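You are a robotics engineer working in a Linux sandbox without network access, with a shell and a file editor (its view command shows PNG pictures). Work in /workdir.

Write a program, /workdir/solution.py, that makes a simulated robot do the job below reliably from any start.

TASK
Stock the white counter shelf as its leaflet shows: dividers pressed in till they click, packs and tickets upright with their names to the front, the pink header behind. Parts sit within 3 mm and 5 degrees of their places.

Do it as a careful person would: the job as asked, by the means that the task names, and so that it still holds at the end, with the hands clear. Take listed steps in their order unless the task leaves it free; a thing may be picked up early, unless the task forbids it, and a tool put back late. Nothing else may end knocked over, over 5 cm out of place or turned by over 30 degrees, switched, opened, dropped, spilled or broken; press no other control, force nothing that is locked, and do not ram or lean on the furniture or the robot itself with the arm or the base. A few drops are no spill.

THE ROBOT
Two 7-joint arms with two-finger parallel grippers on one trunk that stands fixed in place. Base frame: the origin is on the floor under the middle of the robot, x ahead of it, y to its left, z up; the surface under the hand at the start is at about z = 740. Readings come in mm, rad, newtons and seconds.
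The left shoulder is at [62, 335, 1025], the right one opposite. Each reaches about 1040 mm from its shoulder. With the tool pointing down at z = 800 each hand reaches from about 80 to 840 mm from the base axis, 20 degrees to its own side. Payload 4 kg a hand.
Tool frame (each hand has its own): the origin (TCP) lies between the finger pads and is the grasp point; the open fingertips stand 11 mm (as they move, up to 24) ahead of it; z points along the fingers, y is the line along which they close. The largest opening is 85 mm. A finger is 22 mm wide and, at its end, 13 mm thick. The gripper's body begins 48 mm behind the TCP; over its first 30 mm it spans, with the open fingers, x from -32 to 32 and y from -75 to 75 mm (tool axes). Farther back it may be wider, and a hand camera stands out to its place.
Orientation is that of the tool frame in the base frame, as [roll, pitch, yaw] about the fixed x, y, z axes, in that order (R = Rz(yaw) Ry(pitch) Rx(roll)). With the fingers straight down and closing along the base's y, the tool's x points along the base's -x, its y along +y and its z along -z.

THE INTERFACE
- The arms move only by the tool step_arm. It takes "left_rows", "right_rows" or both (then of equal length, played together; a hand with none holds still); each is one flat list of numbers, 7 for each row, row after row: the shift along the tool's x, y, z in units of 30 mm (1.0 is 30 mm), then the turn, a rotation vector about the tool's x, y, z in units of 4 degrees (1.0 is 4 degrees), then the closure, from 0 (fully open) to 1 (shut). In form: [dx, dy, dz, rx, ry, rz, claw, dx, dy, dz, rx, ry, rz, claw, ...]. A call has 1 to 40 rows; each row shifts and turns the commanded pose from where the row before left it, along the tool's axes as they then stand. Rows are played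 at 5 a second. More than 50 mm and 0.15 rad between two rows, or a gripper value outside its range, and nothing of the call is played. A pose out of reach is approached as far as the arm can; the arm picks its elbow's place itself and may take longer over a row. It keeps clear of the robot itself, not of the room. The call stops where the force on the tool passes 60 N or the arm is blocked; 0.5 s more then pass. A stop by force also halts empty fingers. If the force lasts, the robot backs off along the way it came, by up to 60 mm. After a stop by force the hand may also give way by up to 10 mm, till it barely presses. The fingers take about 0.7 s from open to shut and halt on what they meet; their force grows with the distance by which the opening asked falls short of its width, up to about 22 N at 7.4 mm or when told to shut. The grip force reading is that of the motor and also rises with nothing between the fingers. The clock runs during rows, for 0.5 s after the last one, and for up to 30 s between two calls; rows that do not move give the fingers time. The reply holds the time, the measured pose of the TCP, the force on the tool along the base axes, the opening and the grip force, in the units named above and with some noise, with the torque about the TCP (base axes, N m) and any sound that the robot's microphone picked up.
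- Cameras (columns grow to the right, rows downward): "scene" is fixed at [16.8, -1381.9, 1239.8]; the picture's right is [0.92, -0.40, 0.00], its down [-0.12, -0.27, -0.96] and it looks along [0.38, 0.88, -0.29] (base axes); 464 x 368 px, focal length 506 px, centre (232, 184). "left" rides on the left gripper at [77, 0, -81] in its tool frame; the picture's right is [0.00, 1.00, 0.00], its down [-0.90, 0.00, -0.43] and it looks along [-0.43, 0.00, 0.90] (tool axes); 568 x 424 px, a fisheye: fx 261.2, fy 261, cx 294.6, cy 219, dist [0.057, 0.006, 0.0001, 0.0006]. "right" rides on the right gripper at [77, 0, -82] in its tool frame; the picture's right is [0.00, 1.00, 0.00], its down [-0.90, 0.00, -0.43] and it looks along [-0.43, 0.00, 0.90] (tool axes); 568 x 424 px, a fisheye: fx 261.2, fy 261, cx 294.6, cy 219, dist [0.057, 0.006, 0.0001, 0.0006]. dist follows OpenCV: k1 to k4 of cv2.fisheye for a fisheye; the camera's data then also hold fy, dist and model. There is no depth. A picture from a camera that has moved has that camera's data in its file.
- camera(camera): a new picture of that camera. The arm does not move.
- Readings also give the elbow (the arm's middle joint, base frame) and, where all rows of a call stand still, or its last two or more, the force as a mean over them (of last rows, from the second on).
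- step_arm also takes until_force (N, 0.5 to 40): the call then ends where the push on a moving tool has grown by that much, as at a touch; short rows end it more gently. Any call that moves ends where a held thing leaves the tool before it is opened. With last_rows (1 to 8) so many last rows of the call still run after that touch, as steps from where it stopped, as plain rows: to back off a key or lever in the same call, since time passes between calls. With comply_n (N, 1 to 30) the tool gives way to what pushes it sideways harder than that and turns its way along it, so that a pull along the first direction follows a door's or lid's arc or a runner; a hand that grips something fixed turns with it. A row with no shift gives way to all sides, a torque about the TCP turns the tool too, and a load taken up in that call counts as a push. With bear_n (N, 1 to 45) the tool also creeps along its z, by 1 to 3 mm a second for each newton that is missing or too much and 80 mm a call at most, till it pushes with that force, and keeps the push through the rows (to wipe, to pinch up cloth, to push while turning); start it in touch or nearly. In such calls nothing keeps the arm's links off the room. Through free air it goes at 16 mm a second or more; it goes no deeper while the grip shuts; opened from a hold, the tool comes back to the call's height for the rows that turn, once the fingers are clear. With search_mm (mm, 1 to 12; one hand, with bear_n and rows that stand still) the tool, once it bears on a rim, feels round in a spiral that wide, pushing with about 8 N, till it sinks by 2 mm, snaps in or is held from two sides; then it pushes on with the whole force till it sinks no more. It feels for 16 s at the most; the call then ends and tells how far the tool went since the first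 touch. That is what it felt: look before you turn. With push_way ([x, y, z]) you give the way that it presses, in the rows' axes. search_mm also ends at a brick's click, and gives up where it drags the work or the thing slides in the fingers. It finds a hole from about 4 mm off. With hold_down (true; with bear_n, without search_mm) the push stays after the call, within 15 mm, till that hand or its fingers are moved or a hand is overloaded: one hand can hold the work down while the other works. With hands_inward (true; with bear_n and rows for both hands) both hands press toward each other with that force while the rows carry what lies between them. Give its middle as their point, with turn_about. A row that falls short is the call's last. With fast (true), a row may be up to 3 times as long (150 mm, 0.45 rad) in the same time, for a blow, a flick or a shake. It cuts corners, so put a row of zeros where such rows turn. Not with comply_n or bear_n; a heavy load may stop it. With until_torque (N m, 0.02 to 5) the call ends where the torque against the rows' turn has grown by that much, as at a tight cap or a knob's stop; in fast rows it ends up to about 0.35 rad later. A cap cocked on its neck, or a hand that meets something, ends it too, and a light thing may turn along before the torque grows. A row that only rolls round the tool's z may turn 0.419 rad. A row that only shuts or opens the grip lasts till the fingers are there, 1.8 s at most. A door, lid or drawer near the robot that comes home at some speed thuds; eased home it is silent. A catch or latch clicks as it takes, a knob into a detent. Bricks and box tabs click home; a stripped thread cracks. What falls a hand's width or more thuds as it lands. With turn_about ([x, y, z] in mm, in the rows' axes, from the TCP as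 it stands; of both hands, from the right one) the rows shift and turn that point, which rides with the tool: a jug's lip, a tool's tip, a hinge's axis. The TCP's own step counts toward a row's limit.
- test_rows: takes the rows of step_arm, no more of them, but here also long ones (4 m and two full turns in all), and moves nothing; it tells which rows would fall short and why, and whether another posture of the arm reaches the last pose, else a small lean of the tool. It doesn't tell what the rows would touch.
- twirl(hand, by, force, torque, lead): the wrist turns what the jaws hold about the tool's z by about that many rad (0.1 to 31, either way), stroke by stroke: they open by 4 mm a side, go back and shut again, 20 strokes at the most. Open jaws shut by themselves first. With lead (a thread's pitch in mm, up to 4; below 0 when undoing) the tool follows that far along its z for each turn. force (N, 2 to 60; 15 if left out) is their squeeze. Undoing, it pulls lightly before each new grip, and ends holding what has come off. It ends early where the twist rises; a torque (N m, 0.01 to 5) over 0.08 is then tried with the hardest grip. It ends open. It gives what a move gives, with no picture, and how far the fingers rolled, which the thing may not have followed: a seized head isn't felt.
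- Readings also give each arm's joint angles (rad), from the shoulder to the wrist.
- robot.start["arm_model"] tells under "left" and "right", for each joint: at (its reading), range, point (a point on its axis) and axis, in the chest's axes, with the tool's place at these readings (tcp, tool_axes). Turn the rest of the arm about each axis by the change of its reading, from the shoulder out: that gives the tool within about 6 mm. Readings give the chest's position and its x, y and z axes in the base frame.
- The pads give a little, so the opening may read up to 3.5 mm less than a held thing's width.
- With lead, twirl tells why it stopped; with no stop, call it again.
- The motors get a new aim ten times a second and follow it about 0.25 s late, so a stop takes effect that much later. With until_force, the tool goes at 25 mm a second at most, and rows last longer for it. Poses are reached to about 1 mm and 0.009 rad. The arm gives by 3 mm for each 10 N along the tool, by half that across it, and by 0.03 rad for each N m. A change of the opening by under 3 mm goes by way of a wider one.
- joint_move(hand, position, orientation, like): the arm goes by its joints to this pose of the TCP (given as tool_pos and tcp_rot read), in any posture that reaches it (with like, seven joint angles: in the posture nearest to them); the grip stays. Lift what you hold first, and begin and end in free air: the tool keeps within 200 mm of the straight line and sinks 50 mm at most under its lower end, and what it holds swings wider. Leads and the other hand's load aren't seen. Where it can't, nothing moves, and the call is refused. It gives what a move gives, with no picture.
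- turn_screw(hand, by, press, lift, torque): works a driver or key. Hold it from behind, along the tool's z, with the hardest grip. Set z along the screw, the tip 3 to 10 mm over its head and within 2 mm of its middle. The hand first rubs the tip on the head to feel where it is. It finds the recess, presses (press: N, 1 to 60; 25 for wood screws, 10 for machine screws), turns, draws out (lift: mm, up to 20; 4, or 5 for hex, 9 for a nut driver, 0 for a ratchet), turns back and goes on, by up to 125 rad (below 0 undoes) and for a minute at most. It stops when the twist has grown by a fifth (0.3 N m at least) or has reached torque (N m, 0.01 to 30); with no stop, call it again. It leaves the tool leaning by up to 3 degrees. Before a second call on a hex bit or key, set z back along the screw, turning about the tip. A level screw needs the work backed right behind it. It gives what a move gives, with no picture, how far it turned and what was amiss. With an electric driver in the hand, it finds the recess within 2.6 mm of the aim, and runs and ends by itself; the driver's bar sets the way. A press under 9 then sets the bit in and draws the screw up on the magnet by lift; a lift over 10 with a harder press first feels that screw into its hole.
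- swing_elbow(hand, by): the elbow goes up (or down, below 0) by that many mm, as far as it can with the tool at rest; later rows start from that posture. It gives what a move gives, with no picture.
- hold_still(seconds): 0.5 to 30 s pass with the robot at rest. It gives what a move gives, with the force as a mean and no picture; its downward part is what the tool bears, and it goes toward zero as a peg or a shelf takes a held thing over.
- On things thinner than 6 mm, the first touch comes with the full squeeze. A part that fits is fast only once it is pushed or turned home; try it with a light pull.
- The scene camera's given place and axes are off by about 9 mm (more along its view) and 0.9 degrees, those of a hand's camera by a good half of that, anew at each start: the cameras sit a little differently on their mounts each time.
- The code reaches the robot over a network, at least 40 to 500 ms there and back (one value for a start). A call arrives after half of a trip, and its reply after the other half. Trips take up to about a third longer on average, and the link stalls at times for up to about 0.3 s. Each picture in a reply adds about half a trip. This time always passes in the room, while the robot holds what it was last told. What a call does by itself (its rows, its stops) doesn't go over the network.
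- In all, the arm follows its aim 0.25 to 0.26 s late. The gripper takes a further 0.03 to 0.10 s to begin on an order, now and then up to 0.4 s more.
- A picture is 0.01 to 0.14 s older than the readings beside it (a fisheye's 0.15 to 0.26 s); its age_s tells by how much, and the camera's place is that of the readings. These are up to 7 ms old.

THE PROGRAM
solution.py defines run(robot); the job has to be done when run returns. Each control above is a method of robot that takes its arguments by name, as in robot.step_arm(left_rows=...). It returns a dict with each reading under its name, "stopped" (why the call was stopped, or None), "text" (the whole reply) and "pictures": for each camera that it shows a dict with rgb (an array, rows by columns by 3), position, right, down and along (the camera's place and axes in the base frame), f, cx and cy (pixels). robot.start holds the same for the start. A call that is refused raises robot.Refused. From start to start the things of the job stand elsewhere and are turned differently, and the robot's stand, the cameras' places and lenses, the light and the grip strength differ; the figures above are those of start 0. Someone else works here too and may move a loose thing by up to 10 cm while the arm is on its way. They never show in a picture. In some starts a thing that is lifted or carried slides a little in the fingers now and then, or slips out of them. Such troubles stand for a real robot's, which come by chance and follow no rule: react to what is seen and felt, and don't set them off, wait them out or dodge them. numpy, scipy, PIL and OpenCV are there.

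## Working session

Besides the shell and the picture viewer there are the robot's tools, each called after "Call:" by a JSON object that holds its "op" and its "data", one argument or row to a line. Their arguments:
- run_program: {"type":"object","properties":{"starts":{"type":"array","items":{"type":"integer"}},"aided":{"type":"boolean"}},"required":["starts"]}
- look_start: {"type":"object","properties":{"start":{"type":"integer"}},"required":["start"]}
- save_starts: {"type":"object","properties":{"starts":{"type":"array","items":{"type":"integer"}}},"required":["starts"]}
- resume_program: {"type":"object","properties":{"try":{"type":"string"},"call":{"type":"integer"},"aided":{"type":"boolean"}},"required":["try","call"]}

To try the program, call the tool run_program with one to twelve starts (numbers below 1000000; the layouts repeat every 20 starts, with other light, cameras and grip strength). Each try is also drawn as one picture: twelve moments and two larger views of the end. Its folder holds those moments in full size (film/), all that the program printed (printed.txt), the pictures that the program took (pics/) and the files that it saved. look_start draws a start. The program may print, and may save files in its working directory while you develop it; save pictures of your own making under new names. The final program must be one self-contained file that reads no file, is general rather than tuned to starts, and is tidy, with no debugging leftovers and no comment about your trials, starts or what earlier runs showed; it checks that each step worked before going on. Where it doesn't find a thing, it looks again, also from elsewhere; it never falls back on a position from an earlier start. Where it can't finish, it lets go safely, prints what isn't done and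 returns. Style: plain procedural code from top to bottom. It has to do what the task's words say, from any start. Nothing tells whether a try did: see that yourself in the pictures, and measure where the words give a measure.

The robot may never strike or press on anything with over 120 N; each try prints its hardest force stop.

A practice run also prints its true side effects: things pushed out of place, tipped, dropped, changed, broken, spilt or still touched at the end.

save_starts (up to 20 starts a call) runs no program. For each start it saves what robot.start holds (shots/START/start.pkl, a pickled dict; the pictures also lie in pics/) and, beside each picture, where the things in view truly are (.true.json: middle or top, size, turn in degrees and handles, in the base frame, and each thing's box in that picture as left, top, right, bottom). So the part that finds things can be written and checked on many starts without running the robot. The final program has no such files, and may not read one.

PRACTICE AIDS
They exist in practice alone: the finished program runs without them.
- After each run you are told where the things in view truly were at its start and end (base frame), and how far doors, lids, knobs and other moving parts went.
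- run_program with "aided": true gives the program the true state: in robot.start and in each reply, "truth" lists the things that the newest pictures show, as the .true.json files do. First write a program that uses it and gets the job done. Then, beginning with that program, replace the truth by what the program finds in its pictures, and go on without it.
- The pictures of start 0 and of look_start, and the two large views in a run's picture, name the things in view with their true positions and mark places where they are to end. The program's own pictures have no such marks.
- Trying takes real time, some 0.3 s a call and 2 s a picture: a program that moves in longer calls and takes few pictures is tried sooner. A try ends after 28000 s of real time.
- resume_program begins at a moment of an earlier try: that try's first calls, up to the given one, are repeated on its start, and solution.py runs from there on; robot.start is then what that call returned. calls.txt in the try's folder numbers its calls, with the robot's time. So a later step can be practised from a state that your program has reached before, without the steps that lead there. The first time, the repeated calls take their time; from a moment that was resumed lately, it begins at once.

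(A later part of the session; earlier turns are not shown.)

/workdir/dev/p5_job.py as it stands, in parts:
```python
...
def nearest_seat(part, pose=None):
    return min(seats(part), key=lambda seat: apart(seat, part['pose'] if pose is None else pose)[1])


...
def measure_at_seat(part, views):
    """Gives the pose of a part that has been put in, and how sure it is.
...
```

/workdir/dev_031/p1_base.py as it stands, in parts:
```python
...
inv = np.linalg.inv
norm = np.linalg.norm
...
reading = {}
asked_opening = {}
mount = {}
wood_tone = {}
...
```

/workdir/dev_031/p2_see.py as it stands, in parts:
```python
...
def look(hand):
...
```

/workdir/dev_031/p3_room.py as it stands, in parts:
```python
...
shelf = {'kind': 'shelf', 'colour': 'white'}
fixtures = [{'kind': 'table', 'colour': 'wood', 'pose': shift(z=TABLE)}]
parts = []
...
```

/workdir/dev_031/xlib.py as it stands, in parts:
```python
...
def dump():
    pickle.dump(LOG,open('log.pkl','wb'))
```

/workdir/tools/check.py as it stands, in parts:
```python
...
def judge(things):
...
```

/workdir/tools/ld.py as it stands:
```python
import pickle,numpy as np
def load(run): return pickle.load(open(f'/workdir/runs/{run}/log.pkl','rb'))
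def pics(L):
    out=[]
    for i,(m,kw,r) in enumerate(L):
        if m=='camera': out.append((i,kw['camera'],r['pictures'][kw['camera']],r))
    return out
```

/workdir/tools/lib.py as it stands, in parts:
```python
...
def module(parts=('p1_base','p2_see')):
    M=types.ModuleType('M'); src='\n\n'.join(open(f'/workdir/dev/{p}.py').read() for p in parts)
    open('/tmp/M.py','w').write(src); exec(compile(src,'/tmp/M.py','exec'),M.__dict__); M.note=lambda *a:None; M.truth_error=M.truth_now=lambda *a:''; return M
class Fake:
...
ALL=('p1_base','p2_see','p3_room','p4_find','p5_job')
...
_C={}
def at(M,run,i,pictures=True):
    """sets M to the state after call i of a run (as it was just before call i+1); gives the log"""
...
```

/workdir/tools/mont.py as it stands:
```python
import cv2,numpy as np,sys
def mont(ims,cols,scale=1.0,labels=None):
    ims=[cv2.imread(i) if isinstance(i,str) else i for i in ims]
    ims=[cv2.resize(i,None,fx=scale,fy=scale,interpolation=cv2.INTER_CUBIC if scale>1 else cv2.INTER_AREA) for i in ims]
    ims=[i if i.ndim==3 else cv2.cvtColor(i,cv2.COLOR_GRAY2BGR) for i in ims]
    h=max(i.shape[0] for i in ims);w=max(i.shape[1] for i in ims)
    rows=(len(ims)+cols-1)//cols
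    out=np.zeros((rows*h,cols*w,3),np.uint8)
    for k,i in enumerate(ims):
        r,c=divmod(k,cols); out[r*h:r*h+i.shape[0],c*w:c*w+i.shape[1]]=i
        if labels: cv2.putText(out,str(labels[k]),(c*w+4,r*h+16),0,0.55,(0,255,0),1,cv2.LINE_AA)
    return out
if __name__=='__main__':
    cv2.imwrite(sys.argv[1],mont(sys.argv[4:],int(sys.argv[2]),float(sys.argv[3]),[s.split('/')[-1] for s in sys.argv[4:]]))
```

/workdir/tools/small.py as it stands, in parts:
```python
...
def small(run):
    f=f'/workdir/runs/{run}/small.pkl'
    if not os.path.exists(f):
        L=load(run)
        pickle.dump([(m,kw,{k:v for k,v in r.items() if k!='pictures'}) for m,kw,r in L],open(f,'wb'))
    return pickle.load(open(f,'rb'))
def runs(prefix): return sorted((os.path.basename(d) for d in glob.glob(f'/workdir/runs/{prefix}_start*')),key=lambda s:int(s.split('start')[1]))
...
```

```bash
cd /workdir/tools && cat > ends2.py <<'E'
import sys,re,ast,check,numpy as np
np.set_printoptions(suppress=True,precision=2,linewidth=160)
N={'S':'counter shelf','H':'pink header board','D':'lane divider'}
for c,n in dict(w='white',y='yellow',b='blue',k='black').items(): N[c]=n+' travel pack'; N['t'+c]=n+' lane ticket'
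Z={'S':785,'H':846,'D':777}
import pickle
rows=[]
for line in open(sys.argv[1]):
    if not line.strip(): continue
    label,rest=line.split(':');T=[]
    for it in rest.split(';'):
        k,x,y,a=it.split();T.append(dict(name=N[k],centre=[float(x),float(y),Z.get(k,769 if k[0]=='t' else 796)],yaw=float(a)))
    x,out=check.judge(T)
    run=f'/workdir/runs/{sys.argv[2]}_start{label}'
    st=pickle.load(open(run+'/states.pkl','rb'))[-1]
    packs=[p for p in st['parts'] if p['kind']=='pack']
    ms=[(m[1],ast.literal_eval(m[2]),float(m[3])) for l in open(run+'/notes.txt') for m in [re.match(r'\[\d+\] measure (\w+) pack (\[.*?\]) \[.*?\] (\S+)',l)] if m][-8:]
    S=st['shelf'];c,s=np.cos(x[2]),np.sin(x[2]);d=S[:2,3]-x[:2]
    print(label,'shelf belief - truth',np.array([c*d[0]+s*d[1],-s*d[0]+c*d[1]]), round(np.degrees(np.arctan2(S[1,0],S[0,0])-x[2]),2))
    for p,m in zip(packs,ms):
        assert p['colour']==m[0]
        two=sorted([o for o in out if o[0]==m[0]+' travel pack'],key=lambda o:-o[4]['centre'][0]);o=two[int(p['place'][1]<0)]
        rows.append((list(check.LANES).index(m[0]),p['place'][1]>0,*o[1][:2],*m[1][:2],m[2]))
        if np.linalg.norm(o[1])>1.9: print('    ',m[0],p['place'][1],'true',o[1][:2],'measured',m[1][:2],m[2])
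r=np.array(rows)
for rear in (1,0):
    for c in range(4):
        q=r[(r[:,0]==c)&(r[:,1]==rear)];e=q[:,4:6]-q[:,2:4]
        print(list(check.LANES)[c],'rear' if rear else 'front','true',q[:,2:4].mean(0),q[:,2:4].std(0),'meas-true',e.mean(0),e.std(0))
e=r[:,4:6]-r[:,2:4];print('all true',r[:,2:4].mean(0),r[:,2:4].std(0),'meas-true',e.mean(0),e.std(0))
E
OMP_NUM_THREADS=1 python ends2.py /tmp/e31.txt 031; cat t81.py
```

```text
80 shelf belief - truth [ 1.22 -0.09] 0.08
     black -29 true [2.45 0.08] measured [1.18, -0.48] 0.68
     white 29 true [ 1.88 -0.67] measured [2.24, -0.71] 0.83
81 shelf belief - truth [-0.79 -0.39] 0.1
82 shelf belief - truth [-0.65  1.07] 0.12
83 shelf belief - truth [0.41 0.65] -0.13
84 shelf belief - truth [-1.06  0.05] -0.24
     yellow 29 true [-0.02  2.55] measured [-0.15, -2.09] 0.71
85 shelf belief - truth [-1.24  0.71] 0.08
     black -29 true [-2.03  0.84] measured [-2.11, 0.71] 0.7
     blue 29 true [-0.64  1.86] measured [-0.2, 1.85] 0.9
86 shelf belief - truth [1.18 1.36] -0.02
"""bias of the measurement at the seat; and last true offsets"""
import re,glob,numpy as np
from collections import defaultdict
np.set_printoptions(suppress=True,precision=2)
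D=defaultdict(list);F=defaultdict(list);worst=[]
for f in sorted(glob.glob('/workdir/runs/02[2-9]_*/notes.txt')):
    rows=[re.match(r'\[(\d+)\] measure (\w+) (\w+) (\[.*?\]) (\[.*?\]) (\S+) TRUE T(\[.*?\])',l) for l in open(f)]
    rows=[m for m in rows if m]
    n=defaultdict(int)
    for m in rows: n[m[1]]+=1
    for m in rows:
        a,t=np.array(eval(m[4]))[:2],np.array(eval(m[7]))[:2]
        if float(m[6])<.42 or abs(t).max()>5: continue
        D[m[3],m[2],'single' if n[m[1]]==1 else 'final'].append(np.r_[a-t,t])
        if m[3]=='pack' and n[m[1]]>1: worst.append((round(np.linalg.norm(t),1),f.split('/')[-2],m[1],m[2],a,t))
for k in sorted(D):
    v=np.array(D[k]);print(k,len(v),'meas-true',v[:,:2].mean(0),v[:,:2].std(0),' true',v[:,2:].mean(0),v[:,2:].std(0))
for w in sorted(worst,key=lambda w:-w[0])[:40]: print(*w)Traceback (most recent call last):
  File "/workdir/tools/ends2.py", line 21, in <module>
    assert p['colour']==m[0]
           ^^^^^^^^^^^^^^^^^
AssertionError
```

```bash
cd /workdir && grep -n -B1 -E "measure yellow pack|dragged|pushed yellow" runs/031_start84/notes.txt | cut -c1-170; grep -n "shelf check" runs/031_start84/notes.txt | cut -c1-100; grep -E "measure . ?|measure \w+ pack" runs/031_start86/notes.txt | tail -22 | cut -c1-120
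```

```text
85-[230] set down True [-0.04, -0.24, 0.4] T?
86:[237] pushed yellow pack False [-0.35, 0.25, -0.58] T?
--
88-[242] fits [0.81, 0.44, 0.35, 0.48, 0.59, 0.81]
89:[242] measure yellow pack [-1.55, -0.39, 0.0] [0.0, 0.0, -0.4] 0.81 TRUE T?
--
109-[316] set down True [0.57, -0.2, -0.1] T?
110:[323] pushed yellow pack False [-0.31, -0.53, -0.04] T?
--
112-[328] fits [0.74, 0.75, 0.46, 0.48, 0.55, 0.75]
113:[328] measure yellow pack [-0.34, -1.29, 0.0] [0.0, 0.0, -0.56] 0.74 TRUE T?
--
196-[543] fits [0.52, 0.6, 0.49, 0.63, 0.53, 0.53]
197:[543] measure yellow pack [-2.56, -6.53, 0.0] [0.0, 0.0, -0.12] 0.0 TRUE T?
--
204-[543] fits [0.7, 0.72, 0.49, 0.52, 0.71, 0.7]
205:[543] measure yellow pack [-0.99, -1.01, 0.0] [0.0, 0.0, 0.5] 0.7 TRUE T?
--
221-[547] fits [0.8, 0.59, 0.39, 0.61, 0.65, 0.8]
222:[547] measure yellow pack [-1.98, -0.33, 0.0] [0.0, 0.0, -0.18] 0.8 TRUE T?
223:[555] dragged yellow pack [0.5, -2.57, 0.0] [0.11, -0.2, -0.18] [0.2, -1.0, 0.0] [-0.4, 1.8, 2.6] NOW ?
--
225-[560] fits [0.72, 0.63, 0.71, 0.67, 0.67, 0.75]
226:[560] measure yellow pack [0.16, 1.18, 0.0] [0.0, 0.0, -0.62] 0.72 TRUE T?
--
230-[569] fits [0.55, 0.71, 0.51, 0.63, 0.55, 0.55]
231:[569] measure yellow pack [-0.15, -2.09, 0.0] [0.0, 0.0, -0.03] 0.71 TRUE T?
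--
238-[569] fits [0.73, 0.74, 0.52, 0.51, 0.72, 0.74]
239:[569] measure yellow pack [-0.77, -0.78, 0.0] [0.0, 0.0, 0.27] 0.73 TRUE T?
44:[81] shelf check [0.31, 0.38] -0.04 0.9
52:[105] shelf check [-0.48, -0.1] -0.0 0.91
65:[153] shelf check [0.15, 0.0] 0.04 0.91
71:[183] shelf check [-0.02, -0.27] 0.02 0.97
79:[213] shelf check [0.22, 0.28] -0.08 0.94
87:[242] shelf check [-0.3, -0.2] 0.06 0.94
95:[273] shelf check [0.07, -0.11] -0.04 0.94
103:[299] shelf check [-0.07, 0.29] -0.01 0.91
111:[328] shelf check [0.14, 0.03] 0.03 0.88
130:[384] shelf check [-0.08, -0.14] -0.03 0.85
142:[427] shelf check [-0.01, -0.14] 0.04 0.83
151:[453] shelf check [-0.13, 0.38] -0.05 0.87
161:[471] shelf check [-0.35, 0.03] 0.06 0.77
171:[493] shelf check [0.34, -0.03] -0.03 0.78
181:[515] shelf check [0.01, 0.09] 0.05 0.69
190:[534] shelf check [0.25, -0.28] 0.03 0.79
193:[543] shelf check [-0.04, -0.11] -0.03 0.5
220:[547] shelf check [0.1, -0.29] -0.05 0.84
224:[560] shelf check [-0.31, -0.12] -0.02 0.87
227:[569] shelf check [-0.08, 0.44] 0.09 0.52
[627] measure black pack [2.35, 1.43, -0.0] [0.0, 0.0, 0.04] 0.67 TRUE T?
[627] measure pink header [0.73, 0.73, -0.01] [-1.42, -0.0, 0.07] 0.82 TRUE T?
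[627] measure yellow ticket [-0.02, 0.21, -0.0] [-1.13, -0.0, -0.06] 0.8999999761581421 TRUE T?
[627] measure black ticket [-0.02, -0.19, -0.0] [-1.14, -0.0, 0.43] 0.8799999952316284 TRUE T?
[627] measure white ticket [0.53, 0.15, -0.0] [-1.06, -0.0, 0.22] 0.9200000166893005 TRUE T?
[627] measure blue ticket [0.96, 0.43, -0.01] [-2.25, -0.0, 0.36] 0.8799999952316284 TRUE T?
[641] measure yellow pack [0.28, 1.15, -0.0] [0.0, 0.0, -0.08] 0.62 TRUE T?
[645] measure black pack [-0.05, 0.1, -0.0] [0.0, 0.0, 0.19] 0.74 TRUE T?
[654] measure white pack [-0.1, 0.73, -0.0] [0.0, 0.0, -0.09] 0.84 TRUE T?
[654] measure yellow pack [-0.22, -0.01, -0.0] [0.0, 0.0, 0.92] 0.72 TRUE T?
[654] measure blue pack [1.26, 0.53, -0.0] [0.0, 0.0, 0.19] 0.92 TRUE T?
[654] measure black pack [-0.02, 0.33, -0.0] [0.0, 0.0, 0.05] 0.69 TRUE T?
[654] measure white pack [0.09, 0.32, -0.0] [0.0, 0.0, -0.27] 0.82 TRUE T?
[654] measure yellow pack [-0.78, 1.34, -0.0] [0.0, 0.0, 0.46] 0.67 TRUE T?
[654] measure blue pack [-0.37, 1.19, -0.0] [0.0, 0.0, -0.39] 0.95 TRUE T?
[654] measure black pack [2.26, 1.21, -0.0] [0.0, 0.0, -0.07] 0.67 TRUE T?
[654] measure pink header [0.41, 0.58, -0.01] [-1.22, -0.0, 0.1] 0.69 TRUE T?
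[654] measure yellow ticket [-0.37, 0.04, -0.01] [-1.35, -0.0, -0.01] 0.9300000071525574 TRUE T?
[654] measure black ticket [-0.17, -0.1, -0.0] [-0.42, -0.0, 0.29] 0.8399999737739563 TRUE T?
[654] measure white ticket [0.23, 0.11, -0.0] [-1.01, -0.0, 0.1] 0.9200000166893005 TRUE T?
[654] measure blue ticket [0.57, 0.49, -0.01] [-1.4, -0.0, 0.22] 0.8799999952316284 TRUE T?
[658] measure black pack [-0.1, 0.16, -0.0] [0.0, 0.0, 0.35] 0.78 TRUE T?
```

```bash
cd /workdir/tools && python - <<'E'
s=open('ends2.py').read()
a=s.index("    ms=[(m[1]");b=s.index("    S=st['shelf']")
s=s[:a]+'''    al=[(m[2],ast.literal_eval(m[3]),float(m[4]),int(m[1])) for l in open(run+'/notes.txt') for m in [re.match(r'\\[(\\d+)\\] measure (\\w+) pack (\\[.*?\\]) \\[.*?\\] (\\S+)',l)] if m]
    last=max(i for i in {m[3] for m in al} if sum(m[3]==i for m in al)==8);ms=[m for m in al if m[3]==last]
'''+s[b:]
open('ends2.py','w').write(s)
E
OMP_NUM_THREADS=1 python ends2.py /tmp/e31.txt 031; python t81.py | head -60; cd ..; grep -E "measure black pack|dragged|shelf check" runs/031_start86/notes.txt | tail -14| cut -c1-120;  grep -E "measure black pack|dragged" runs/031_start81/notes.txt | tail -14| cut -c1-120
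```

```text
80 shelf belief - truth [ 1.22 -0.09] 0.08
     black -29 true [2.45 0.08] measured [1.18, -0.48] 0.68
     white 29 true [ 1.88 -0.67] measured [2.24, -0.71] 0.83
81 shelf belief - truth [-0.79 -0.39] 0.1
82 shelf belief - truth [-0.65  1.07] 0.12
83 shelf belief - truth [0.41 0.65] -0.13
84 shelf belief - truth [-1.06  0.05] -0.24
     yellow 29 true [-0.02  2.55] measured [-0.15, -2.09] 0.71
85 shelf belief - truth [-1.24  0.71] 0.08
     black -29 true [-2.03  0.84] measured [-2.11, 0.71] 0.7
     blue 29 true [-0.64  1.86] measured [-0.2, 1.85] 0.9
86 shelf belief - truth [1.18 1.36] -0.02
     blue -29 true [2.06 1.19] measured [1.26, 0.53] 0.92
     yellow -29 true [0.04 2.25] measured [-0.78, 1.34] 0.67
87 shelf belief - truth [0.03 0.03] 0.17
88 shelf belief - truth [-0.51 -0.48] 0.1
     blue 29 true [0.25 2.43] measured [0.01, 1.97] 0.93
89 shelf belief - truth [0.3  0.82] 0.02
     blue 29 true [-0.72  1.78] measured [0.04, 1.31] 0.95
white rear true [ 0.25 -0.01] [0.8  0.87] meas-true [ 0.3  -0.11] [0.28 0.52]
yellow rear true [-0.19 -0.12] [1.05 1.  ] meas-true [-0.58 -1.15] [0.45 2.38]
blue rear true [-0.34  0.55] [0.42 1.14] meas-true [ 0.16 -0.26] [0.32 0.45]
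black rear true [0.05 0.44] [0.55 0.76] meas-true [ 0.94 -0.54] [1.33 2.29]
white front true [0.01 0.3 ] [0.73 0.84] meas-true [-0.09 -0.26] [0.35 0.54]
yellow front true [-0.22  0.5 ] [0.89 1.05] meas-true [-0.4  -0.29] [0.43 0.45]
blue front true [0.24 0.36] [0.77 0.54] meas-true [-0.09 -0.56] [0.39 0.4 ]
black front true [0.21 0.44] [1.16 0.61] meas-true [-0.8  -0.54] [0.51 0.54]
all true [0.   0.31] [0.86 0.9 ] meas-true [-0.07 -0.46] [0.79 1.28]
('header', 'pink', 'final') 62 meas-true [-0.11  0.77] [0.63 0.95]  true [-0.15 -0.11] [0.62 0.73]
('header', 'pink', 'single') 42 meas-true [-0.05  0.1 ] [0.66 0.63]  true [-0.12 -0.29] [0.65 0.69]
('pack', 'black', 'final') 127 meas-true [-0.46 -0.32] [1.24 1.89]  true [-0.1   0.11] [0.92 0.91]
('pack', 'black', 'single') 156 meas-true [-0.1  -0.18] [0.8  0.66]  true [0.04 0.11] [1.12 0.93]
('pack', 'blue', 'final') 154 meas-true [ 0.07 -0.27] [0.7  0.96]  true [-0.29  0.06] [0.84 0.89]
('pack', 'blue', 'single') 101 meas-true [ 0.08 -0.28] [0.63 0.56]  true [-0.25 -0.23] [1.01 0.92]
('pack', 'white', 'final') 155 meas-true [-0.01 -0.04] [0.68 0.64]  true [-0.06  0.07] [0.86 0.86]
('pack', 'white', 'single') 96 meas-true [-0.13 -0.17] [0.57 0.6 ]  true [-0.08  0.12] [0.95 0.95]
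('pack', 'yellow', 'final') 152 meas-true [-0.35  0.02] [0.72 0.7 ]  true [-0.07 -0.1 ] [1.02 0.96]
('pack', 'yellow', 'single') 112 meas-true [ 0.26 -0.23] [0.88 0.57]  true [-0.01 -0.4 ] [1.08 0.9 ]
('ticket', 'black', 'final') 65 meas-true [ 0.14 -0.15] [0.66 0.63]  true [-0.16  0.12] [0.61 0.72]
('ticket', 'black', 'single') 42 meas-true [0.15 0.01] [0.64 0.88]  true [ 0.1  -0.24] [0.57 0.7 ]
('ticket', 'blue', 'final') 64 meas-true [ 0.12 -0.03] [0.64 0.6 ]  true [-0.03  0.18] [0.53 0.69]
('ticket', 'blue', 'single') 37 meas-true [0.1  0.06] [0.63 0.61]  true [ 0.11 -0.1 ] [0.59 0.63]
('ticket', 'white', 'final') 63 meas-true [ 0.15 -0.13] [0.57 0.56]  true [-0.3   0.49] [0.6  0.65]
('ticket', 'white', 'single') 38 meas-true [ 0.07 -0.18] [0.62 0.69]  true [0.07 0.3 ] [0.71 0.95]
('ticket', 'yellow', 'final') 63 meas-true [0.02 0.02] [0.58 0.57]  true [0.02 0.21] [0.54 0.81]
('ticket', 'yellow', 'single') 38 meas-true [-0.03  0.07] [0.65 0.55]  true [ 0.17 -0.13] [0.55 0.61]
4.9 024_start67 608 white [1.99 3.59] [2.1 4.4]
4.8 025_start79 784 blue [-0.06 -4.97] [-0.9 -4.7]
4.7 029_start1 640 white [-2.12  3.6 ] [-1.6  4.4]
4.5 025_start78 595 blue [-0.82 -4.23] [-0.7 -4.4]
4.4 025_start79 951 yellow [-0.36 -3.86] [-1.6 -4.1]
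3.7 025_start76 649 yellow [-0.69  3.19] [-1.7  3.3]
3.7 029_start2 634 yellow [-1.42 -2.34] [-1.5 -3.4]
3.6 022_start5 786 yellow [ 4.04 -0.77] [ 3.5 -1. ]
3.5 022_start5 790 yellow [ 0.6  -0.26] [ 3.5 -0.4]
3.5 025_start71 661 black [-0.89  4.58] [0.1 3.5]
3.4 025_start70 563 yellow [-0.38 -4.18] [-1.  -3.3]
3.4 025_start73 623 black [-2.34  3.87] [-0.2  3.4]
3.3 025_start76 622 yellow [ 0.85 -3.47] [ 0.  -3.3]
3.0 025_start74 633 white [-0.64 -3.78] [-0.1 -3. ]
3.0 029_start16 666 blue [-0.94 -3.66] [-0.7 -2.9]
2.8 022_start5 786 black [-2.32 -0.39] [-2.8 -0.3]
2.8 022_start8 785 black [-2.41  2.21] [0.1 2.8]
2.7 024_start64 606 white [1.79 0.06] [2.7 0.2]
2.7 025_start76 649 white [-0.36  2.28] [-0.5  2.7]
2.5 024_start63 560 black [-2.47 -0.79] [-2.2 -1.1]
2.5 024_start63 564 black [-0.75 -0.51] [-2.2 -1.1]
2.4 025_start76 649 yellow [-0.07  1.95] [-0.5  2.3]
2.4 029_start2 665 yellow [-1.94 -0.4 ] [-1.9 -1.5]
2.3 022_start2 864 yellow [0.49 1.88] [1.5 1.8]
2.3 025_start70 589 black [-1.22  1.4 ] [-1.6  1.6]
2.3 025_start74 633 yellow [1.13 0.07] [2.  1.1]
2.3 029_start4 834 blue [-1.32 -0.15] [-2.3 -0. ]
2.2 022_start8 785 yellow [ 1.22 -1.68] [ 1.8 -1.2]
2.2 024_start68 546 black [-0.39  2.2 ] [0.9 2. ]
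2.2 025_start70 563 blue [-1.54 -0.91] [-2.2 -0.4]
2.2 025_start70 589 blue [-1.39 -0.95] [-2.2 -0.1]
2.2 029_start2 677 yellow [-2.29  0.6 ] [-2.1 -0.7]
2.2 029_start7 755 blue [-0.8  -0.31] [-2.  -0.8]
2.1 025_start70 563 black [-0.92  1.09] [-1.6  1.4]
2.1 025_start70 601 blue [-1.28 -1.29] [-2.1 -0.4]
2.1 025_start74 633 white [0.88 1.25] [0.5 2. ]
2.1 025_start74 674 yellow [ 0.95 -0.2 ] [1.8 1. ]
2.1 025_start77 793 yellow [-1.44  1.67] [-0.6  2. ]
2.1 025_start77 805 yellow [-0.97  1.76] [-0.3  2.1]
2.1 025_start78 595 yellow [ 0.95 -1.29] [ 1.3 -1.6]
[618] shelf check [-0.2, -0.51] -0.04 0.86
[618] measure black pack [-0.11, 0.13, -0.0] [0.0, 0.0, 0.2] 0.75 TRUE T?
[627] shelf check [0.25, 0.6] 0.07 0.56
[627] measure black pack [0.46, 0.58, -0.0] [0.0, 0.0, 0.02] 0.7 TRUE T?
[627] measure black pack [2.35, 1.43, -0.0] [0.0, 0.0, 0.04] 0.67 TRUE T?
[636] dragged yellow pack [-2.92, 0.51, 0.0] [0.25, 0.1, -0.28] [-1.0, 0.2, 0.1] [2.0, -0.4, 3.9] NOW ?
[641] shelf check [0.18, 0.22] 0.04 0.57
[645] shelf check [0.25, 0.07] -0.0 0.85
[645] measure black pack [-0.05, 0.1, -0.0] [0.0, 0.0, 0.19] 0.74 TRUE T?
[654] shelf check [0.06, 0.44] 0.07 0.56
[654] measure black pack [-0.02, 0.33, -0.0] [0.0, 0.0, 0.05] 0.69 TRUE T?
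[654] measure black pack [2.26, 1.21, -0.0] [0.0, 0.0, -0.07] 0.67 TRUE T?
[658] shelf check [-0.06, 0.14] -0.04 0.83
[658] measure black pack [-0.1, 0.16, -0.0] [0.0, 0.0, 0.35] 0.78 TRUE T?
[200] measure black pack [0.12, -1.59, 0.0] [0.0, 0.0, 0.01] 0.71 TRUE T?
[328] measure black pack [-1.32, -1.28, 0.0] [0.0, 0.0, 0.19] 0.67 TRUE T?
[338] measure black pack [-1.12, -1.12, 0.0] [0.0, 0.0, 0.38] 0.67 TRUE T?
[489] measure black pack [-2.2, -1.79, 0.0] [0.0, 0.0, 0.41] 0.69 TRUE T?
[489] measure black pack [-0.97, -9.3, 0.0] [0.0, 0.0, -0.63] 0.0 TRUE T?
[493] measure black pack [-1.19, -1.61, 0.0] [0.0, 0.0, 0.2] 0.74 TRUE T?
[501] dragged black pack [2.45, -1.49, 0.0] [0.11, -0.2, -0.18] [1.8, -1.4, 0.0] [-1.1, 0.2, 4.8] NOW ?
[506] measure black pack [-0.39, -0.67, 0.0] [0.0, 0.0, 0.47] 0.64 TRUE T?
[510] measure black pack [0.51, -1.81, 0.0] [0.0, 0.0, -0.02] 0.84 TRUE T?
[520] dragged black pack [2.75, 0.65, 0.0] [0.72, 0.01, -0.18] [2.6, 1.2, 0.0] [-1.0, -0.1, 4.3] NOW ?
[525] measure black pack [-0.83, 0.63, 0.0] [0.0, 0.0, -0.3] 0.79 TRUE T?
[534] measure black pack [-1.9, -0.18, 0.0] [0.0, 0.0, 0.58] 0.69 TRUE T?
[534] measure black pack [-0.46, 0.61, 0.0] [0.0, 0.0, -0.22] 0.67 TRUE T?
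```

```bash
cd /workdir/tools && python - <<'E'
s=open('ends2.py').read()
s=s.replace("r=np.array(rows)\n","""    q=np.array(rows[-8:]);print('      median meas-true',np.median(q[:,4:6]-q[:,2:4],0),' mean true',q[:,2:4].mean(0))
r=np.array(rows)
""")
open('ends2.py','w').write(s)
E
OMP_NUM_THREADS=1 python ends2.py /tmp/e31.txt 031 | grep -E "belief|median"; sed -n 80,140p lib.py; cat small.py
```

```text
80 shelf belief - truth [ 1.22 -0.09] 0.08
      median meas-true [-0.03 -0.14]  mean true [ 1.04 -0.23]
81 shelf belief - truth [-0.79 -0.39] 0.1
      median meas-true [-0.51 -0.65]  mean true [ 0.22 -0.02]
82 shelf belief - truth [-0.65  1.07] 0.12
      median meas-true [-0.07 -0.8 ]  mean true [-0.51  0.36]
83 shelf belief - truth [0.41 0.65] -0.13
      median meas-true [ 0.02 -0.55]  mean true [-0.02  0.45]
84 shelf belief - truth [-1.06  0.05] -0.24
      median meas-true [ 0.06 -0.44]  mean true [-0.4   0.61]
85 shelf belief - truth [-1.24  0.71] 0.08
      median meas-true [ 0.13 -0.15]  mean true [-0.58  0.47]
86 shelf belief - truth [1.18 1.36] -0.02
      median meas-true [-0.81 -0.41]  mean true [0.56 1.13]
87 shelf belief - truth [0.03 0.03] 0.17
      median meas-true [-0.06  0.68]  mean true [-0.39  0.05]
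88 shelf belief - truth [-0.51 -0.48] 0.1
      median meas-true [-0.35 -0.11]  mean true [ 0.12 -0.46]
89 shelf belief - truth [0.3  0.82] 0.02
      median meas-true [ 0.1  -0.16]  mean true [-0.03  0.71]
    """the surveyed world of a run, without pictures"""
    f=f'/workdir/runs/{run}/world.pkl'
    if not os.path.exists(f):
        L,V,S=state(M,run);P=pickle.load(open(f'/workdir/runs/{run}/parts.pkl','rb'))
        pickle.dump((S,M.fixtures[2],P,{k:v for k,v in L[59][2].items() if k!='pictures'} | {k:v for k,v in L[58][2].items() if k!='pictures'}),open(f,'wb'))
    S,leaf,P,r=pickle.load(open(f,'rb'))
    M.shelf['pose']=S;M.fixtures[1:]=M.shelf,leaf;M.parts[:]=P;M.reading.update(r)
    for p in P: p.update(blocked=[],mishaps=0);M.fixtures.extend(M.rack_for(p,p['pose']))
    mm=np.array([t['pose'][:3,3] for t in P+[M.shelf]]);M.work_area[:]=M.box(mm[:,0].min()+20,S[0,3]+70,mm[:,1].min(),mm[:,1].max(),740,740)
    return S,P
_C={}
def at(M,run,i,pictures=True):
    """sets M to the state after call i of a run (as it was just before call i+1); gives the log"""
    if _C.get('run')!=run:
        _C.clear();_C.update(run=run,S=pickle.load(open(f'/workdir/runs/{run}/states.pkl','rb')),L=load(run))
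    S,L=_C['S'][min(i,len(_C['S'])-1)],_C['L']
    M.parts[:]=[{k:(list(v) if isinstance(v,list) else v) for k,v in p.items()} for p in S['parts']];M.shelf['pose']=S['shelf'];M.fixtures[1:]=[M.shelf]+[dict(f) for f in S['fixtures']]
    M.mount.update(S['mount']);M.wood_tone.update(S['wood_tone']);M.work_area[:]=S['work_area'];M.asked_opening.update(S['asked_opening']);M.heard[:]=S['heard']
    for m,k,r in L[max(0,i-6):i+1]:
        if 'right_tool_pos' in r: M.reading.update(r)
    return L
def views(M,L,a,b):
    V=[]
    for i in range(max(0,a-4),b+1):
        m,kw,r=L[i]
        if 'right_tool_pos' in r: M.reading.update(r)
        if m=='camera' and i>=a: M.robot=Fake(r);v=M.look(kw['camera']);v['i']=i;v['truth']=r.get('truth');V.append(v)
    return V
def part_of(M,name,near=None):
    c=[p for p in M.parts if M.name(p)==name]
    return c[0] if near is None else min(c,key=lambda p:np.linalg.norm(p['pose'][:2,3]-near))
def pic_views(M,run,a=1,b=10**6,opening=85):
    """views from the pictures of an unrecorded try"""
    import glob,json
    V=[]
    for f in sorted(glob.glob(f'/workdir/runs/{run}/pics/*_*.json'),key=lambda f:int(os.path.basename(f).split('_')[0])):
        i,hand=os.path.basename(f)[:-5].split('_');i=int(i)
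        if not a<=i<=b or hand=='scene' or 'true' in hand: continue
        p=json.load(open(f));p['rgb']=cv2.imread(f[:-5]+'.png')[...,::-1].copy()
        C=M.shift(*p['position']);C[:3,:3]=M.Rotation.from_matrix(np.c_[p['right'],p['down'],p['along']]).as_matrix()
        K=M.shift(77,0,-81.5);K[:3,:3]=M.Rotation.from_matrix(np.c_[[0,1,0],[-.9,0,-.43],[-.43,0,.9]]).as_matrix();T=C@M.inv(K)
        M.reading.update({hand+'_tool_pos':T[:3,3],hand+'_tcp_rot':M.Rotation.from_matrix(T[:3,:3]).as_euler('xyz'),hand+'_gripper_width':opening})
        M.robot=Fake({'pictures':{hand:p}});v=M.look(hand);v['i']=i;V.append(v)
    return V
import sys,glob,os,pickle
from ld import *
def small(run):
    f=f'/workdir/runs/{run}/small.pkl'
    if not os.path.exists(f):
        L=load(run)
        pickle.dump([(m,kw,{k:v for k,v in r.items() if k!='pictures'}) for m,kw,r in L],open(f,'wb'))
    return pickle.load(open(f,'rb'))
def runs(prefix): return sorted((os.path.basename(d) for d in glob.glob(f'/workdir/runs/{prefix}_start*')),key=lambda s:int(s.split('start')[1]))
if __name__=='__main__':
    for r in runs(sys.argv[1]): print(r,len(small(r)))
```

```bash
cd /workdir/tools && cat > t82.py <<'E'
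"""when do stocked packs move?"""
from small import *
import numpy as np,re
for pre in sys.argv[1:]:
  for run in runs(pre):
    try: L=small(run)
    except Exception as e: print(run,e);continue
    notes=[(int(m[1]),m[2]) for l in open(f'/workdir/runs/{run}/notes.txt') for m in [re.match(r'\[(\d+)\] (.*)',l)] if m]
    known=[]
    for i,(m,kw,r) in enumerate(L):
        for t in r.get('truth',[]):
            if 'pack' in t['name'] and abs(t['centre'][2]-796)<1.5:
                c=np.array(t['centre'][:2],float)
                k=[q for q in known if q['n']==t['name'] and np.linalg.norm(q['c']-c)<20]
                if not k: known.append(dict(n=t['name'],c=c,i=i,since=i));continue
                q=k[0]
                if np.linalg.norm(q['c']-c)>1.9:
                    after=[n for j,n in notes if j>=i][:1];before=[n for j,n in notes if j<i][-1:]
                    if not any(w in (after or [''])[0] for w in('pushed '+t['name'].split()[0],'dragged '+t['name'].split()[0])) and i-q['since']>9:
                        print(run,q['i'],i,t['name'][:6],c-q['c'],m,np.round(r['right_tool_pos']-np.r_[c,740]),'|',before[0][:50],'|',(after or [''])[0][:50])
                    q['c']=c
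                q['i']=i
E
OMP_NUM_THREADS=1 python t82.py 024 025 | cut -c1-220
```

```text
024_start67 239 240 black  [ 0. -2.] step_arm [  1.   2. 139.] | dragged black pack [-0.58, -2.52, 0.0] [1.09, 1.01 | shelf check [-0.18, -0.02] 0.01 0.93
024_start67 496 497 white  [ 3. -2.] step_arm [ -77. -512.  284.] | route white ticket [378.38, -5.86] 46.0 109.5 109. | meeting [420.0, -20.0, 890.0] 0 [0.0, -3.5, 27.0] 
024_start68 227 228 blue t [-1. -2.] step_arm [ -0.   0. 138.] | dragged blue pack [-0.52, -2.72, 0.0] [0.55, -0.13 | shelf check [-0.01, -0.15] -0.05 0.92
025_start76 655 656 yellow [-2. -1.] step_arm [ -3.  -1. 139.] | dragged yellow pack [-2.74, -1.16, 0.0] [-0.46, 0. | shelf check [0.24, 1.42] -0.19 0.5
025_start77 388 389 black  [ 0. -2.] step_arm [  0.   0. 138.] | dragged black pack [0.98, -3.28, 0.0] [0.35, -0.47 | shelf check [-0.07, 0.19] 0.0 0.7
025_start79 886 887 yellow [7. 1.] step_arm [ -80. -326.  280.] | hover pink header [-2.15, 0.01, 0.22] 0.0 0.89 T[1 | closed pink header left [0.06, 0.14, 5.09] 62.3 [-
025_start79 886 887 yellow [-3. -1.] step_arm [-126. -330.  280.] | hover pink header [-2.15, 0.01, 0.22] 0.0 0.89 T[1 | closed pink header left [0.06, 0.14, 5.09] 62.3 [-
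```

```bash
cd /workdir && grep -E "PRACTICE|measure blue pack|pushed blue|dragged" runs/025_start78/notes.txt | cut -c1-150; echo; grep -E "PRACTICE|measure yellow pack|pushed yell|dragged" runs/025_start70/notes.txt | cut -c1-150; echo;  grep -E "PRACTICE|measure white pack|pushed white|dragged" runs/029_start1/notes.txt | cut -c1-150; cat dev/x14.py | head -40
```

```text
[127] PRACTICE DROP divider 10 [474.01, -34.2, 812.0]
[316] pushed blue pack False [0.11, -0.23, 0.6] T[-0.2, -0.2, 0.2] y-0 t0
[321] measure blue pack [-0.76, 0.49, 0.0] [0.0, 0.0, -0.22] 0.81 TRUE T[-0.4, -0.3, 0.2] y-0 t0
[344] pushed blue pack False [0.17, -0.55, 0.34] T[1.2, -0.3, 0.2] y1 t0
[349] measure blue pack [1.28, -0.79, 0.0] [0.0, 0.0, 0.34] 0.9 TRUE T[1.6, -0.4, 0.2] y1 t0
[472] PRACTICE DROP white ticket 6 [292.79, 48.01, 805.4]
[551] PRACTICE DROP pink header 22 [409.1, -175.99, 826.74]
[580] PRACTICE TURN blue pack
[586] dragged blue pack [-4.5, -0.06, -0.0] [0.0, 0.04, -0.48] [-3.6, 1.4, 0.0] [1.3, -0.2, 4.4] NOW [483.0, -154.0, 796.0] yaw -90.0 tilt 0
[595] measure blue pack [-1.41, 0.28, 0.0] [0.0, 0.0, -0.64] 0.88 TRUE T[-0.2, -0.4, 0.2] y-0 t0
[595] measure blue pack [-0.82, -4.23, 0.0] [0.0, 0.0, -0.27] 0.91 TRUE T[-0.7, -4.4, 0.2] y-0 t0
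[599] measure blue pack [-1.11, -4.37, 0.0] [0.0, 0.0, -0.29] 0.93 TRUE T[-0.7, -4.4, 0.2] y-0 t0
[607] dragged blue pack [5.84, -1.18, 0.0] [0.64, 0.58, -0.58] [5.1, -1.1, 0.0] [-0.6, -0.8, 4.7] NOW [488.0, -154.0, 796.0] yaw -90.0 tilt 0
[612] measure blue pack [-0.68, 0.1, 0.0] [0.0, 0.0, -0.19] 0.92 TRUE T[-0.7, 0.6, 0.2] y-0 t0
[622] dragged black pack [0.05, -2.42, 0.0] [0.27, -0.09, -0.18] [0.4, -1.6, -0.1] [0.0, 1.1, 2.0] NOW [546.0, -251.0, 796.0] yaw -90.0 tilt 0
[635] measure blue pack [-1.71, 0.73, 0.0] [0.0, 0.0, -0.64] 0.86 TRUE T[-0.3, -0.0, 0.2] y-0 t0
[635] measure blue pack [-0.78, 0.74, 0.0] [0.0, 0.0, -0.32] 0.91 TRUE T[-0.8, 1.0, 0.2] y-0 t0
[647] measure blue pack [-1.73, 0.17, 0.0] [0.0, 0.0, -0.55] 0.87 TRUE T[-0.2, -0.0, 0.2] y-0 t0
[647] measure blue pack [-0.96, 0.53, 0.0] [0.0, 0.0, -0.3] 0.88 TRUE T[-0.6, 1.0, 0.2] y-0 t0

[221] pushed yellow pack False [-0.55, -0.41, 0.12] T[-1.3, -0.3, 0.2] y-1 t0
[226] measure yellow pack [0.53, -1.37, 0.0] [0.0, 0.0, -0.16] 0.73 TRUE T[-1.2, -0.2, 0.2] y-1 t0
[249] pushed yellow pack False [0.01, -0.63, -0.58] T[-0.8, -1.3, 0.2] y-1 t0
[254] measure yellow pack [0.61, -1.96, 0.0] [0.0, 0.0, -0.14] 0.77 TRUE T[-0.7, -1.4, 0.2] y-1 t0
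[259] pushed yellow pack False [0.1, -1.42, -0.22] T[-0.7, -1.4, 0.2] y-1 t0
[264] measure yellow pack [0.63, -1.97, 0.0] [0.0, 0.0, -0.31] 0.73 TRUE T[-0.8, -1.5, 0.2] y-1 t0
[325] dragged black pack [0.69, 3.22, 0.0] [-0.01, 0.46, -0.28] [1.5, 2.6, 0.1] [-0.2, -0.8, 5.1] NOW [475.0, -241.0, 796.0] yaw -87.0 tilt 0
[395] PRACTICE DROP white ticket 14 [306.56, 42.86, 807.13]
[454] PRACTICE DROP black ticket 8 [288.04, 105.97, 820.16]
[493] PRACTICE DROP yellow ticket 5 [286.82, 196.8, 806.0]
[548] PRACTICE TURN yellow pack
[554] dragged yellow pack [-4.5, -0.17, -0.0] [-0.41, -0.67, 0.02] [-3.0, 0.1, -0.3] [1.2, -0.3, 2.8] NOW [462.0, -50.0, 796.0] yaw -88.0 tilt 0
[563] measure yellow pack [-0.38, -4.18, 0.0] [0.0, 0.0, -0.28] 0.68 TRUE T[-1.0, -3.3, 0.2] y-1 t0
[563] measure yellow pack [-0.52, -1.09, 0.0] [0.0, 0.0, 0.89] 0.83 TRUE T[-1.3, -0.2, 0.2] y-1 t0
[568] dragged yellow pack [2.91, 0.91, 0.0] [-0.19, 0.15, -0.08] [2.8, 0.5, -0.1] [-0.7, -0.3, 4.2] NOW [464.0, -50.0, 796.0] yaw -88.0 tilt 0
[573] measure yellow pack [-0.19, -1.67, 0.0] [0.0, 0.0, -0.61] 0.78 TRUE T[-0.8, -1.3, 0.2] y-0 t0
[589] measure yellow pack [-0.87, -1.52, 0.0] [0.0, 0.0, 0.08] 0.75 TRUE T[-0.9, -1.1, 0.2] y-0 t0
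[589] measure yellow pack [-0.67, -1.03, 0.0] [0.0, 0.0, 0.76] 0.78 TRUE T[-1.3, -0.0, 0.2] y-0 t0
[601] measure yellow pack [-0.84, -1.69, 0.0] [0.0, 0.0, 0.04] 0.73 TRUE T[-0.8, -1.4, 0.2] y-0 t0
[601] measure yellow pack [-0.57, -1.1, 0.0] [0.0, 0.0, 0.39] 0.77 TRUE T[-1.2, -0.3, 0.2] y-0 t0

[153] PRACTICE DROP white pack 29 [396.01, -8.32, 868.76]
[190] pushed white pack False [-0.11, -1.53, -0.36] T[-0.5, -1.7, 0.2] y-0 t0
[195] measure white pack [-0.76, -1.91, 0.0] [0.0, 0.0, -0.52] 0.7 TRUE T[-0.5, -1.4, 0.2] y-0 t0
[199] pushed white pack False [-0.62, 0.19, -1.08] T[-0.4, 0.6, 0.2] y-0 t0
[204] measure white pack [-0.61, -0.58, 0.0] [0.0, 0.0, -0.56] 0.71 TRUE T[-0.7, 0.6, 0.2] y-0 t0
[278] dragged black pack [2.21, -2.0, 0.0] [-0.37, -0.59, -0.08] [2.6, -1.3, 0.0] [-1.6, 2.3, 3.2] NOW [536.0, -236.0, 796.0] yaw -90.0 tilt 0
[402] PRACTICE DROP black pack 10 [397.14, -76.2, 815.75]
[461] PRACTICE DROP white pack 21 [486.69, 191.87, 815.75]
[494] pushed white pack False [-0.34, 0.42, -0.7] T[-0.6, 0.4, 0.2] y-0 t0
[499] measure white pack [-1.02, -0.63, 0.0] [0.0, 0.0, -0.26] 0.68 TRUE T[-0.6, 0.4, 0.2] y-0 t0
[625] PRACTICE TURN white pack
[631] dragged white pack [4.5, 0.0, 0.0] [-0.68, -0.47, -0.28] [5.1, 1.3, -0.2] [-1.2, 0.5, 4.6] NOW [480.0, 51.0, 796.0] yaw -90.0 tilt 0
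[640] measure white pack [-2.12, 3.6, 0.0] [0.0, 0.0, -0.51] 0.72 TRUE T[-1.6, 4.4, 0.2] y-0 t0
[640] measure white pack [-0.3, -0.56, 0.0] [0.0, 0.0, 0.1] 0.88 TRUE T[-0.4, 0.4, 0.2] y-0 t0
[644] measure white pack [-1.67, 3.64, 0.0] [0.0, 0.0, -0.34] 0.73 TRUE T[-1.6, 4.4, 0.2] y-0 t0
[652] dragged white pack [-4.92, -1.91, 0.0] [0.26, -0.75, -0.18] [-4.1, -1.7, -0.1] [1.4, 1.5, 2.0] NOW [476.0, 51.0, 796.0] yaw -90.0 tilt 0
[657] measure white pack [-0.21, -0.33, 0.0] [0.0, 0.0, -0.18] 0.74 TRUE T[-0.6, 0.4, 0.2] y-0 t0
[669] measure white pack [-1.2, 0.37, 0.0] [0.0, 0.0, -0.63] 0.7 TRUE T[-0.8, 1.1, 0.2] y-0 t0
[669] measure white pack [-0.73, 0.11, 0.0] [0.0, 0.0, 0.12] 0.87 TRUE T[-0.5, 1.1, 0.2] y-0 t0
[681] measure white pack [-1.62, 0.33, 0.0] [0.0, 0.0, -0.58] 0.7 TRUE T[-1.0, 0.9, 0.2] y-0 t0
[681] measure white pack [-0.94, 0.05, 0.0] [0.0, 0.0, 0.19] 0.89 TRUE T[-0.8, 0.9, 0.2] y-0 t0


# dev: practise recovery by opening the fingers during some carries, and by turning a front pack at the end
_P = {'divider': 0.2, 'pack': 0.1, 'ticket': 0.35, 'header': 0.4}
_RNG = []
def _rng():
    if not _RNG:
        _RNG.append(np.random.default_rng(int(abs(shelf['pose'][0, 3]) * 1000) + 13))
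    return _RNG[0]
_carry = carry
def carry(part, goal):
    if part.get('drops', 0) or _rng().random() > _P[part['kind']]:
        return _carry(part, goal)
    part['drops'] = 1
    hand = part['hand']
    poses = way_through(hand, route(part, goal), 30)
    k = int(_rng().integers(5, max(6, len(poses) - 4)))
    if k > 36:
        play(hand, poses[:k - 10]); poses = poses[k - 10:]; k = 10
    poses = (poses + poses[-1:] * 4)[:k + 3]
    rows = np.reshape(rows_through(hand, poses), (-1, 7))
    rows[k - 1:, 6] = max(0, 1 - (part['width'] + 16) / 85)
    note('PRACTICE DROP', name(part), k, (poses[k] @ part['held'])[:3, 3])
    take(robot.step_arm(**{hand + '_rows': rows.ravel().tolist()}))
    raise Mishap('practice drop')
_check_all = check_all
def check_all():
    front = [p for p in parts if p['kind'] == 'pack' and p['done'] and p['place'][1] < 0]
    p = front[int(_rng().integers(len(front)))]
    pose = p['pose']
    p['pose'] = pose @ shift(x=_rng().choice([-24, 24]))
    note('PRACTICE TURN', name(p))
    with suppress(Mishap):
        drag(p, pose[:3, 1] * _rng().choice([-4.5, 4.5]))
    p['pose'] = pose
    _check_all()
```

```bash
cd /workdir/tools && cat > t83.py <<'E'
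"""cut the header-inspection and final views out of aided runs into one small file each"""
from lib import *
import re,check,glob
M=module(ALL)
os.makedirs('/workdir/runs/ends',exist_ok=True)
for d in sorted(sum((glob.glob(f'/workdir/runs/{p}_start*') for p in sys.argv[1:]),[])):
    run=os.path.basename(d);out=f'/workdir/runs/ends/{run}.pkl'
    if os.path.exists(out) or not os.path.exists(d+'/states.pkl') or 'stocked' not in open(d+'/printed.txt').read(): continue
    ms=[(int(m[1]),m[2]) for l in open(d+'/notes.txt') for m in [re.match(r'\[(\d+)\] measure (\w+ \w+)',l)] if m]
    n=lambda i:sum(j==i for j,_ in ms)
    head=[i for i,k in ms if k=='pink header' and n(i)==1][-1];fin=[i for i,k in ms if n(i)>8 and i>head]
    if not fin: continue
    fin=fin[0]
    L=at(M,run,head);cams=lambda i,k:[j for j in range(i+1) if L[j][0]=='camera'][-k:]
    rec=dict(state=_C['S'][head] if False else None)
    import lib
    rec=dict(state=lib._C['S'][head],sets={})
    for key,idx in(('head',cams(head,2)),('final',cams(fin,4))):
        rec['sets'][key]=[({k:v for k,v in L[j-1][2].items() if k!='pictures'},L[j][2]) for j in idx]
    pickle.dump(rec,open(out,'wb'));print(run,head,fin,flush=True)
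E
OMP_NUM_THREADS=1 python t83.py 024 025 029 031 2>&1 | tail -50
```

```text
024_start60 527 535
024_start61 532 540
024_start62 484 492
024_start63 552 564
024_start65 584 592
024_start66 531 539
024_start67 600 623
024_start68 538 546
024_start69 549 576
025_start70 581 589
025_start71 647 661
025_start73 607 623
025_start74 618 633
025_start76 607 622
025_start77 747 762
025_start78 580 595
029_start1 625 640
029_start16 648 666
029_start2 620 634
029_start8 650 664
031_start80 471 480
031_start81 480 489
031_start82 543 552
031_start83 549 558
031_start84 534 543
031_start85 505 514
031_start86 605 614
031_start87 492 501
031_start88 740 749
031_start89 569 578
```

```bash
cd /workdir/tools && cat > t84.py <<'E'
from lib import *
import check,glob
M=module(ALL)
def setup(f):
    rec=pickle.load(open(f,'rb'));S=rec['state']
    M.parts[:]=[dict(p) for p in S['parts']];M.shelf['pose']=S['shelf'];M.fixtures[1:]=[M.shelf]+[dict(f) for f in S['fixtures']]
    M.mount.update(S['mount']);M.wood_tone.update(S['wood_tone']);M.asked_opening.update(S['asked_opening'])
    V={}
    for key,items in rec['sets'].items():
        V[key]=[]
        for before,r in items:
            M.reading.update(before);M.reading.update(r);M.robot=Fake(r);v=M.look('right');v['truth']=r.get('truth');V[key].append(v)
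    return V
def truth(views):
    d=[]
    for v in views:
        for t in v['truth'] or []:
            if any(k in t['name'] for k in('pack','ticket','header','divider','counter shelf')) and not any(u['name']==t['name'] and np.linalg.norm(np.subtract(u['centre'],t['centre']))<20 for u in d): d.append(t)
    if not d: return None
    x,out=check.judge(d);res={}
    for c in check.LANES:
        two=sorted([o for o in out if o[0]==c+' travel pack'],key=lambda o:-o[4]['centre'][0])
        if len(two)==2: res[c,1]=two[0][1][:2];res[c,0]=two[1][1][:2]
    return res
def table(rows):
    for key in rows:
        print('==',key)
        for rear in(1,0):
            for c in check.LANES:
                e=np.array([r[2] for r in rows[key] if r[0]==c and r[1]==rear]);q=np.array([r[3] for r in rows[key] if r[0]==c and r[1]==rear])
                ok=q>.35;n=np.linalg.norm(e[ok],axis=1)
                print('  %-6s %d n=%d rejected %d  mean'%(c,rear,len(e),(~ok).sum()),e[ok].mean(0).round(2),'sd',e[ok].std(0).round(2),'worst',np.sort(n)[-2:].round(1),'q',q[ok].mean().round(2))
if __name__=='__main__':
    rows={}
    for f in sorted(glob.glob('/workdir/runs/ends/02*.pkl')):
        V=setup(f);T={k:truth(v) for k,v in V.items()}
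        for p in M.parts:
            if p['kind']=='pack':
                k=(p['colour'],int(p['place'][1]>0));seat=M.nearest_seat(p)
                for key,vs,t in(('head',V['head'],T['head']),('final',V['final'],T['final']),('both',V['head']+V['final'],T['final'])):
                    if k in t and(key!='both' or k in T['head'] and np.linalg.norm(T['head'][k]-t[k])<1):
                        pose,q=M.measure_at_seat(p,vs);rows.setdefault(key,[]).append((*k,(M.inv(seat)@pose)[:2,3]-t[k],q))
    table(rows)
E
time OMP_NUM_THREADS=1 python t84.py
```

```text
== head
  white  1 n=20 rejected 0  mean [ 0.36 -0.45] sd [0.47 0.46] worst [1.6 1.7] q 0.91
  yellow 1 n=20 rejected 0  mean [ 0.21 -0.75] sd [0.4  0.43] worst [1.4 1.5] q 0.79
  blue   1 n=20 rejected 0  mean [ 0.04 -0.66] sd [0.4 0.4] worst [1.3 1.6] q 0.88
  black  1 n=20 rejected 0  mean [ 0.18 -0.68] sd [0.41 0.43] worst [1.4 1.5] q 0.82
  white  0 n=20 rejected 0  mean [-0.06 -0.39] sd [0.57 0.43] worst [1.1 1.8] q 0.9
  yellow 0 n=20 rejected 1  mean [ 0.28 -0.63] sd [0.63 0.42] worst [1.8 1.9] q 0.77
  blue   0 n=20 rejected 0  mean [ 0.16 -0.56] sd [0.38 0.38] worst [1.2 1.2] q 0.93
  black  0 n=20 rejected 0  mean [ 0.37 -0.57] sd [0.59 0.46] worst [1.7 1.8] q 0.86
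== final
  white  1 n=20 rejected 1  mean [-0.21 -0.39] sd [0.48 0.59] worst [1.2 1.9] q 0.88
  yellow 1 n=20 rejected 1  mean [-0.57 -0.35] sd [0.56 0.46] worst [1.6 1.9] q 0.84
  blue   1 n=20 rejected 1  mean [-0.21 -0.46] sd [0.51 0.53] worst [1.3 1.5] q 0.88
  black  1 n=20 rejected 10  mean [-1.02 -0.69] sd [0.94 0.44] worst [1.6 3.6] q 0.75
  white  0 n=20 rejected 1  mean [-0.36 -0.67] sd [0.53 1.21] worst [1.4 5.6] q 0.8
  yellow 0 n=20 rejected 1  mean [-0.16 -0.46] sd [0.64 0.44] worst [1.5 1.6] q 0.77
  blue   0 n=20 rejected 0  mean [-0.06 -0.57] sd [0.41 0.34] worst [1.2 1.3] q 0.9
  black  0 n=20 rejected 0  mean [-0.41 -0.39] sd [0.85 0.44] worst [1.9 2.1] q 0.76
== both
  white  1 n=20 rejected 0  mean [ 0.18 -0.44] sd [0.43 0.46] worst [1.4 1.6] q 0.89
  yellow 1 n=20 rejected 0  mean [-0.13 -0.69] sd [0.55 0.41] worst [1.3 1.3] q 0.79
  blue   1 n=20 rejected 0  mean [-0.01 -0.65] sd [0.39 0.4 ] worst [1.2 1.5] q 0.87
  black  1 n=20 rejected 0  mean [ 0.03 -0.68] sd [0.39 0.43] worst [1.3 1.5] q 0.8
  white  0 n=18 rejected 0  mean [-0.08 -0.37] sd [0.41 0.44] worst [0.9 1.5] q 0.84
  yellow 0 n=16 rejected 0  mean [-0.01 -0.74] sd [0.62 0.77] worst [1.7 3.3] q 0.75
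  blue   0 n=18 rejected 0  mean [ 0.05 -0.56] sd [0.42 0.36] worst [1.2 1.3] q 0.9
  black  0 n=18 rejected 0  mean [-0.23 -0.5 ] sd [0.57 0.46] worst [1.3 1.4] q 0.81
real	7m7.050s
user	7m6.275s
sys	0m0.594s
```

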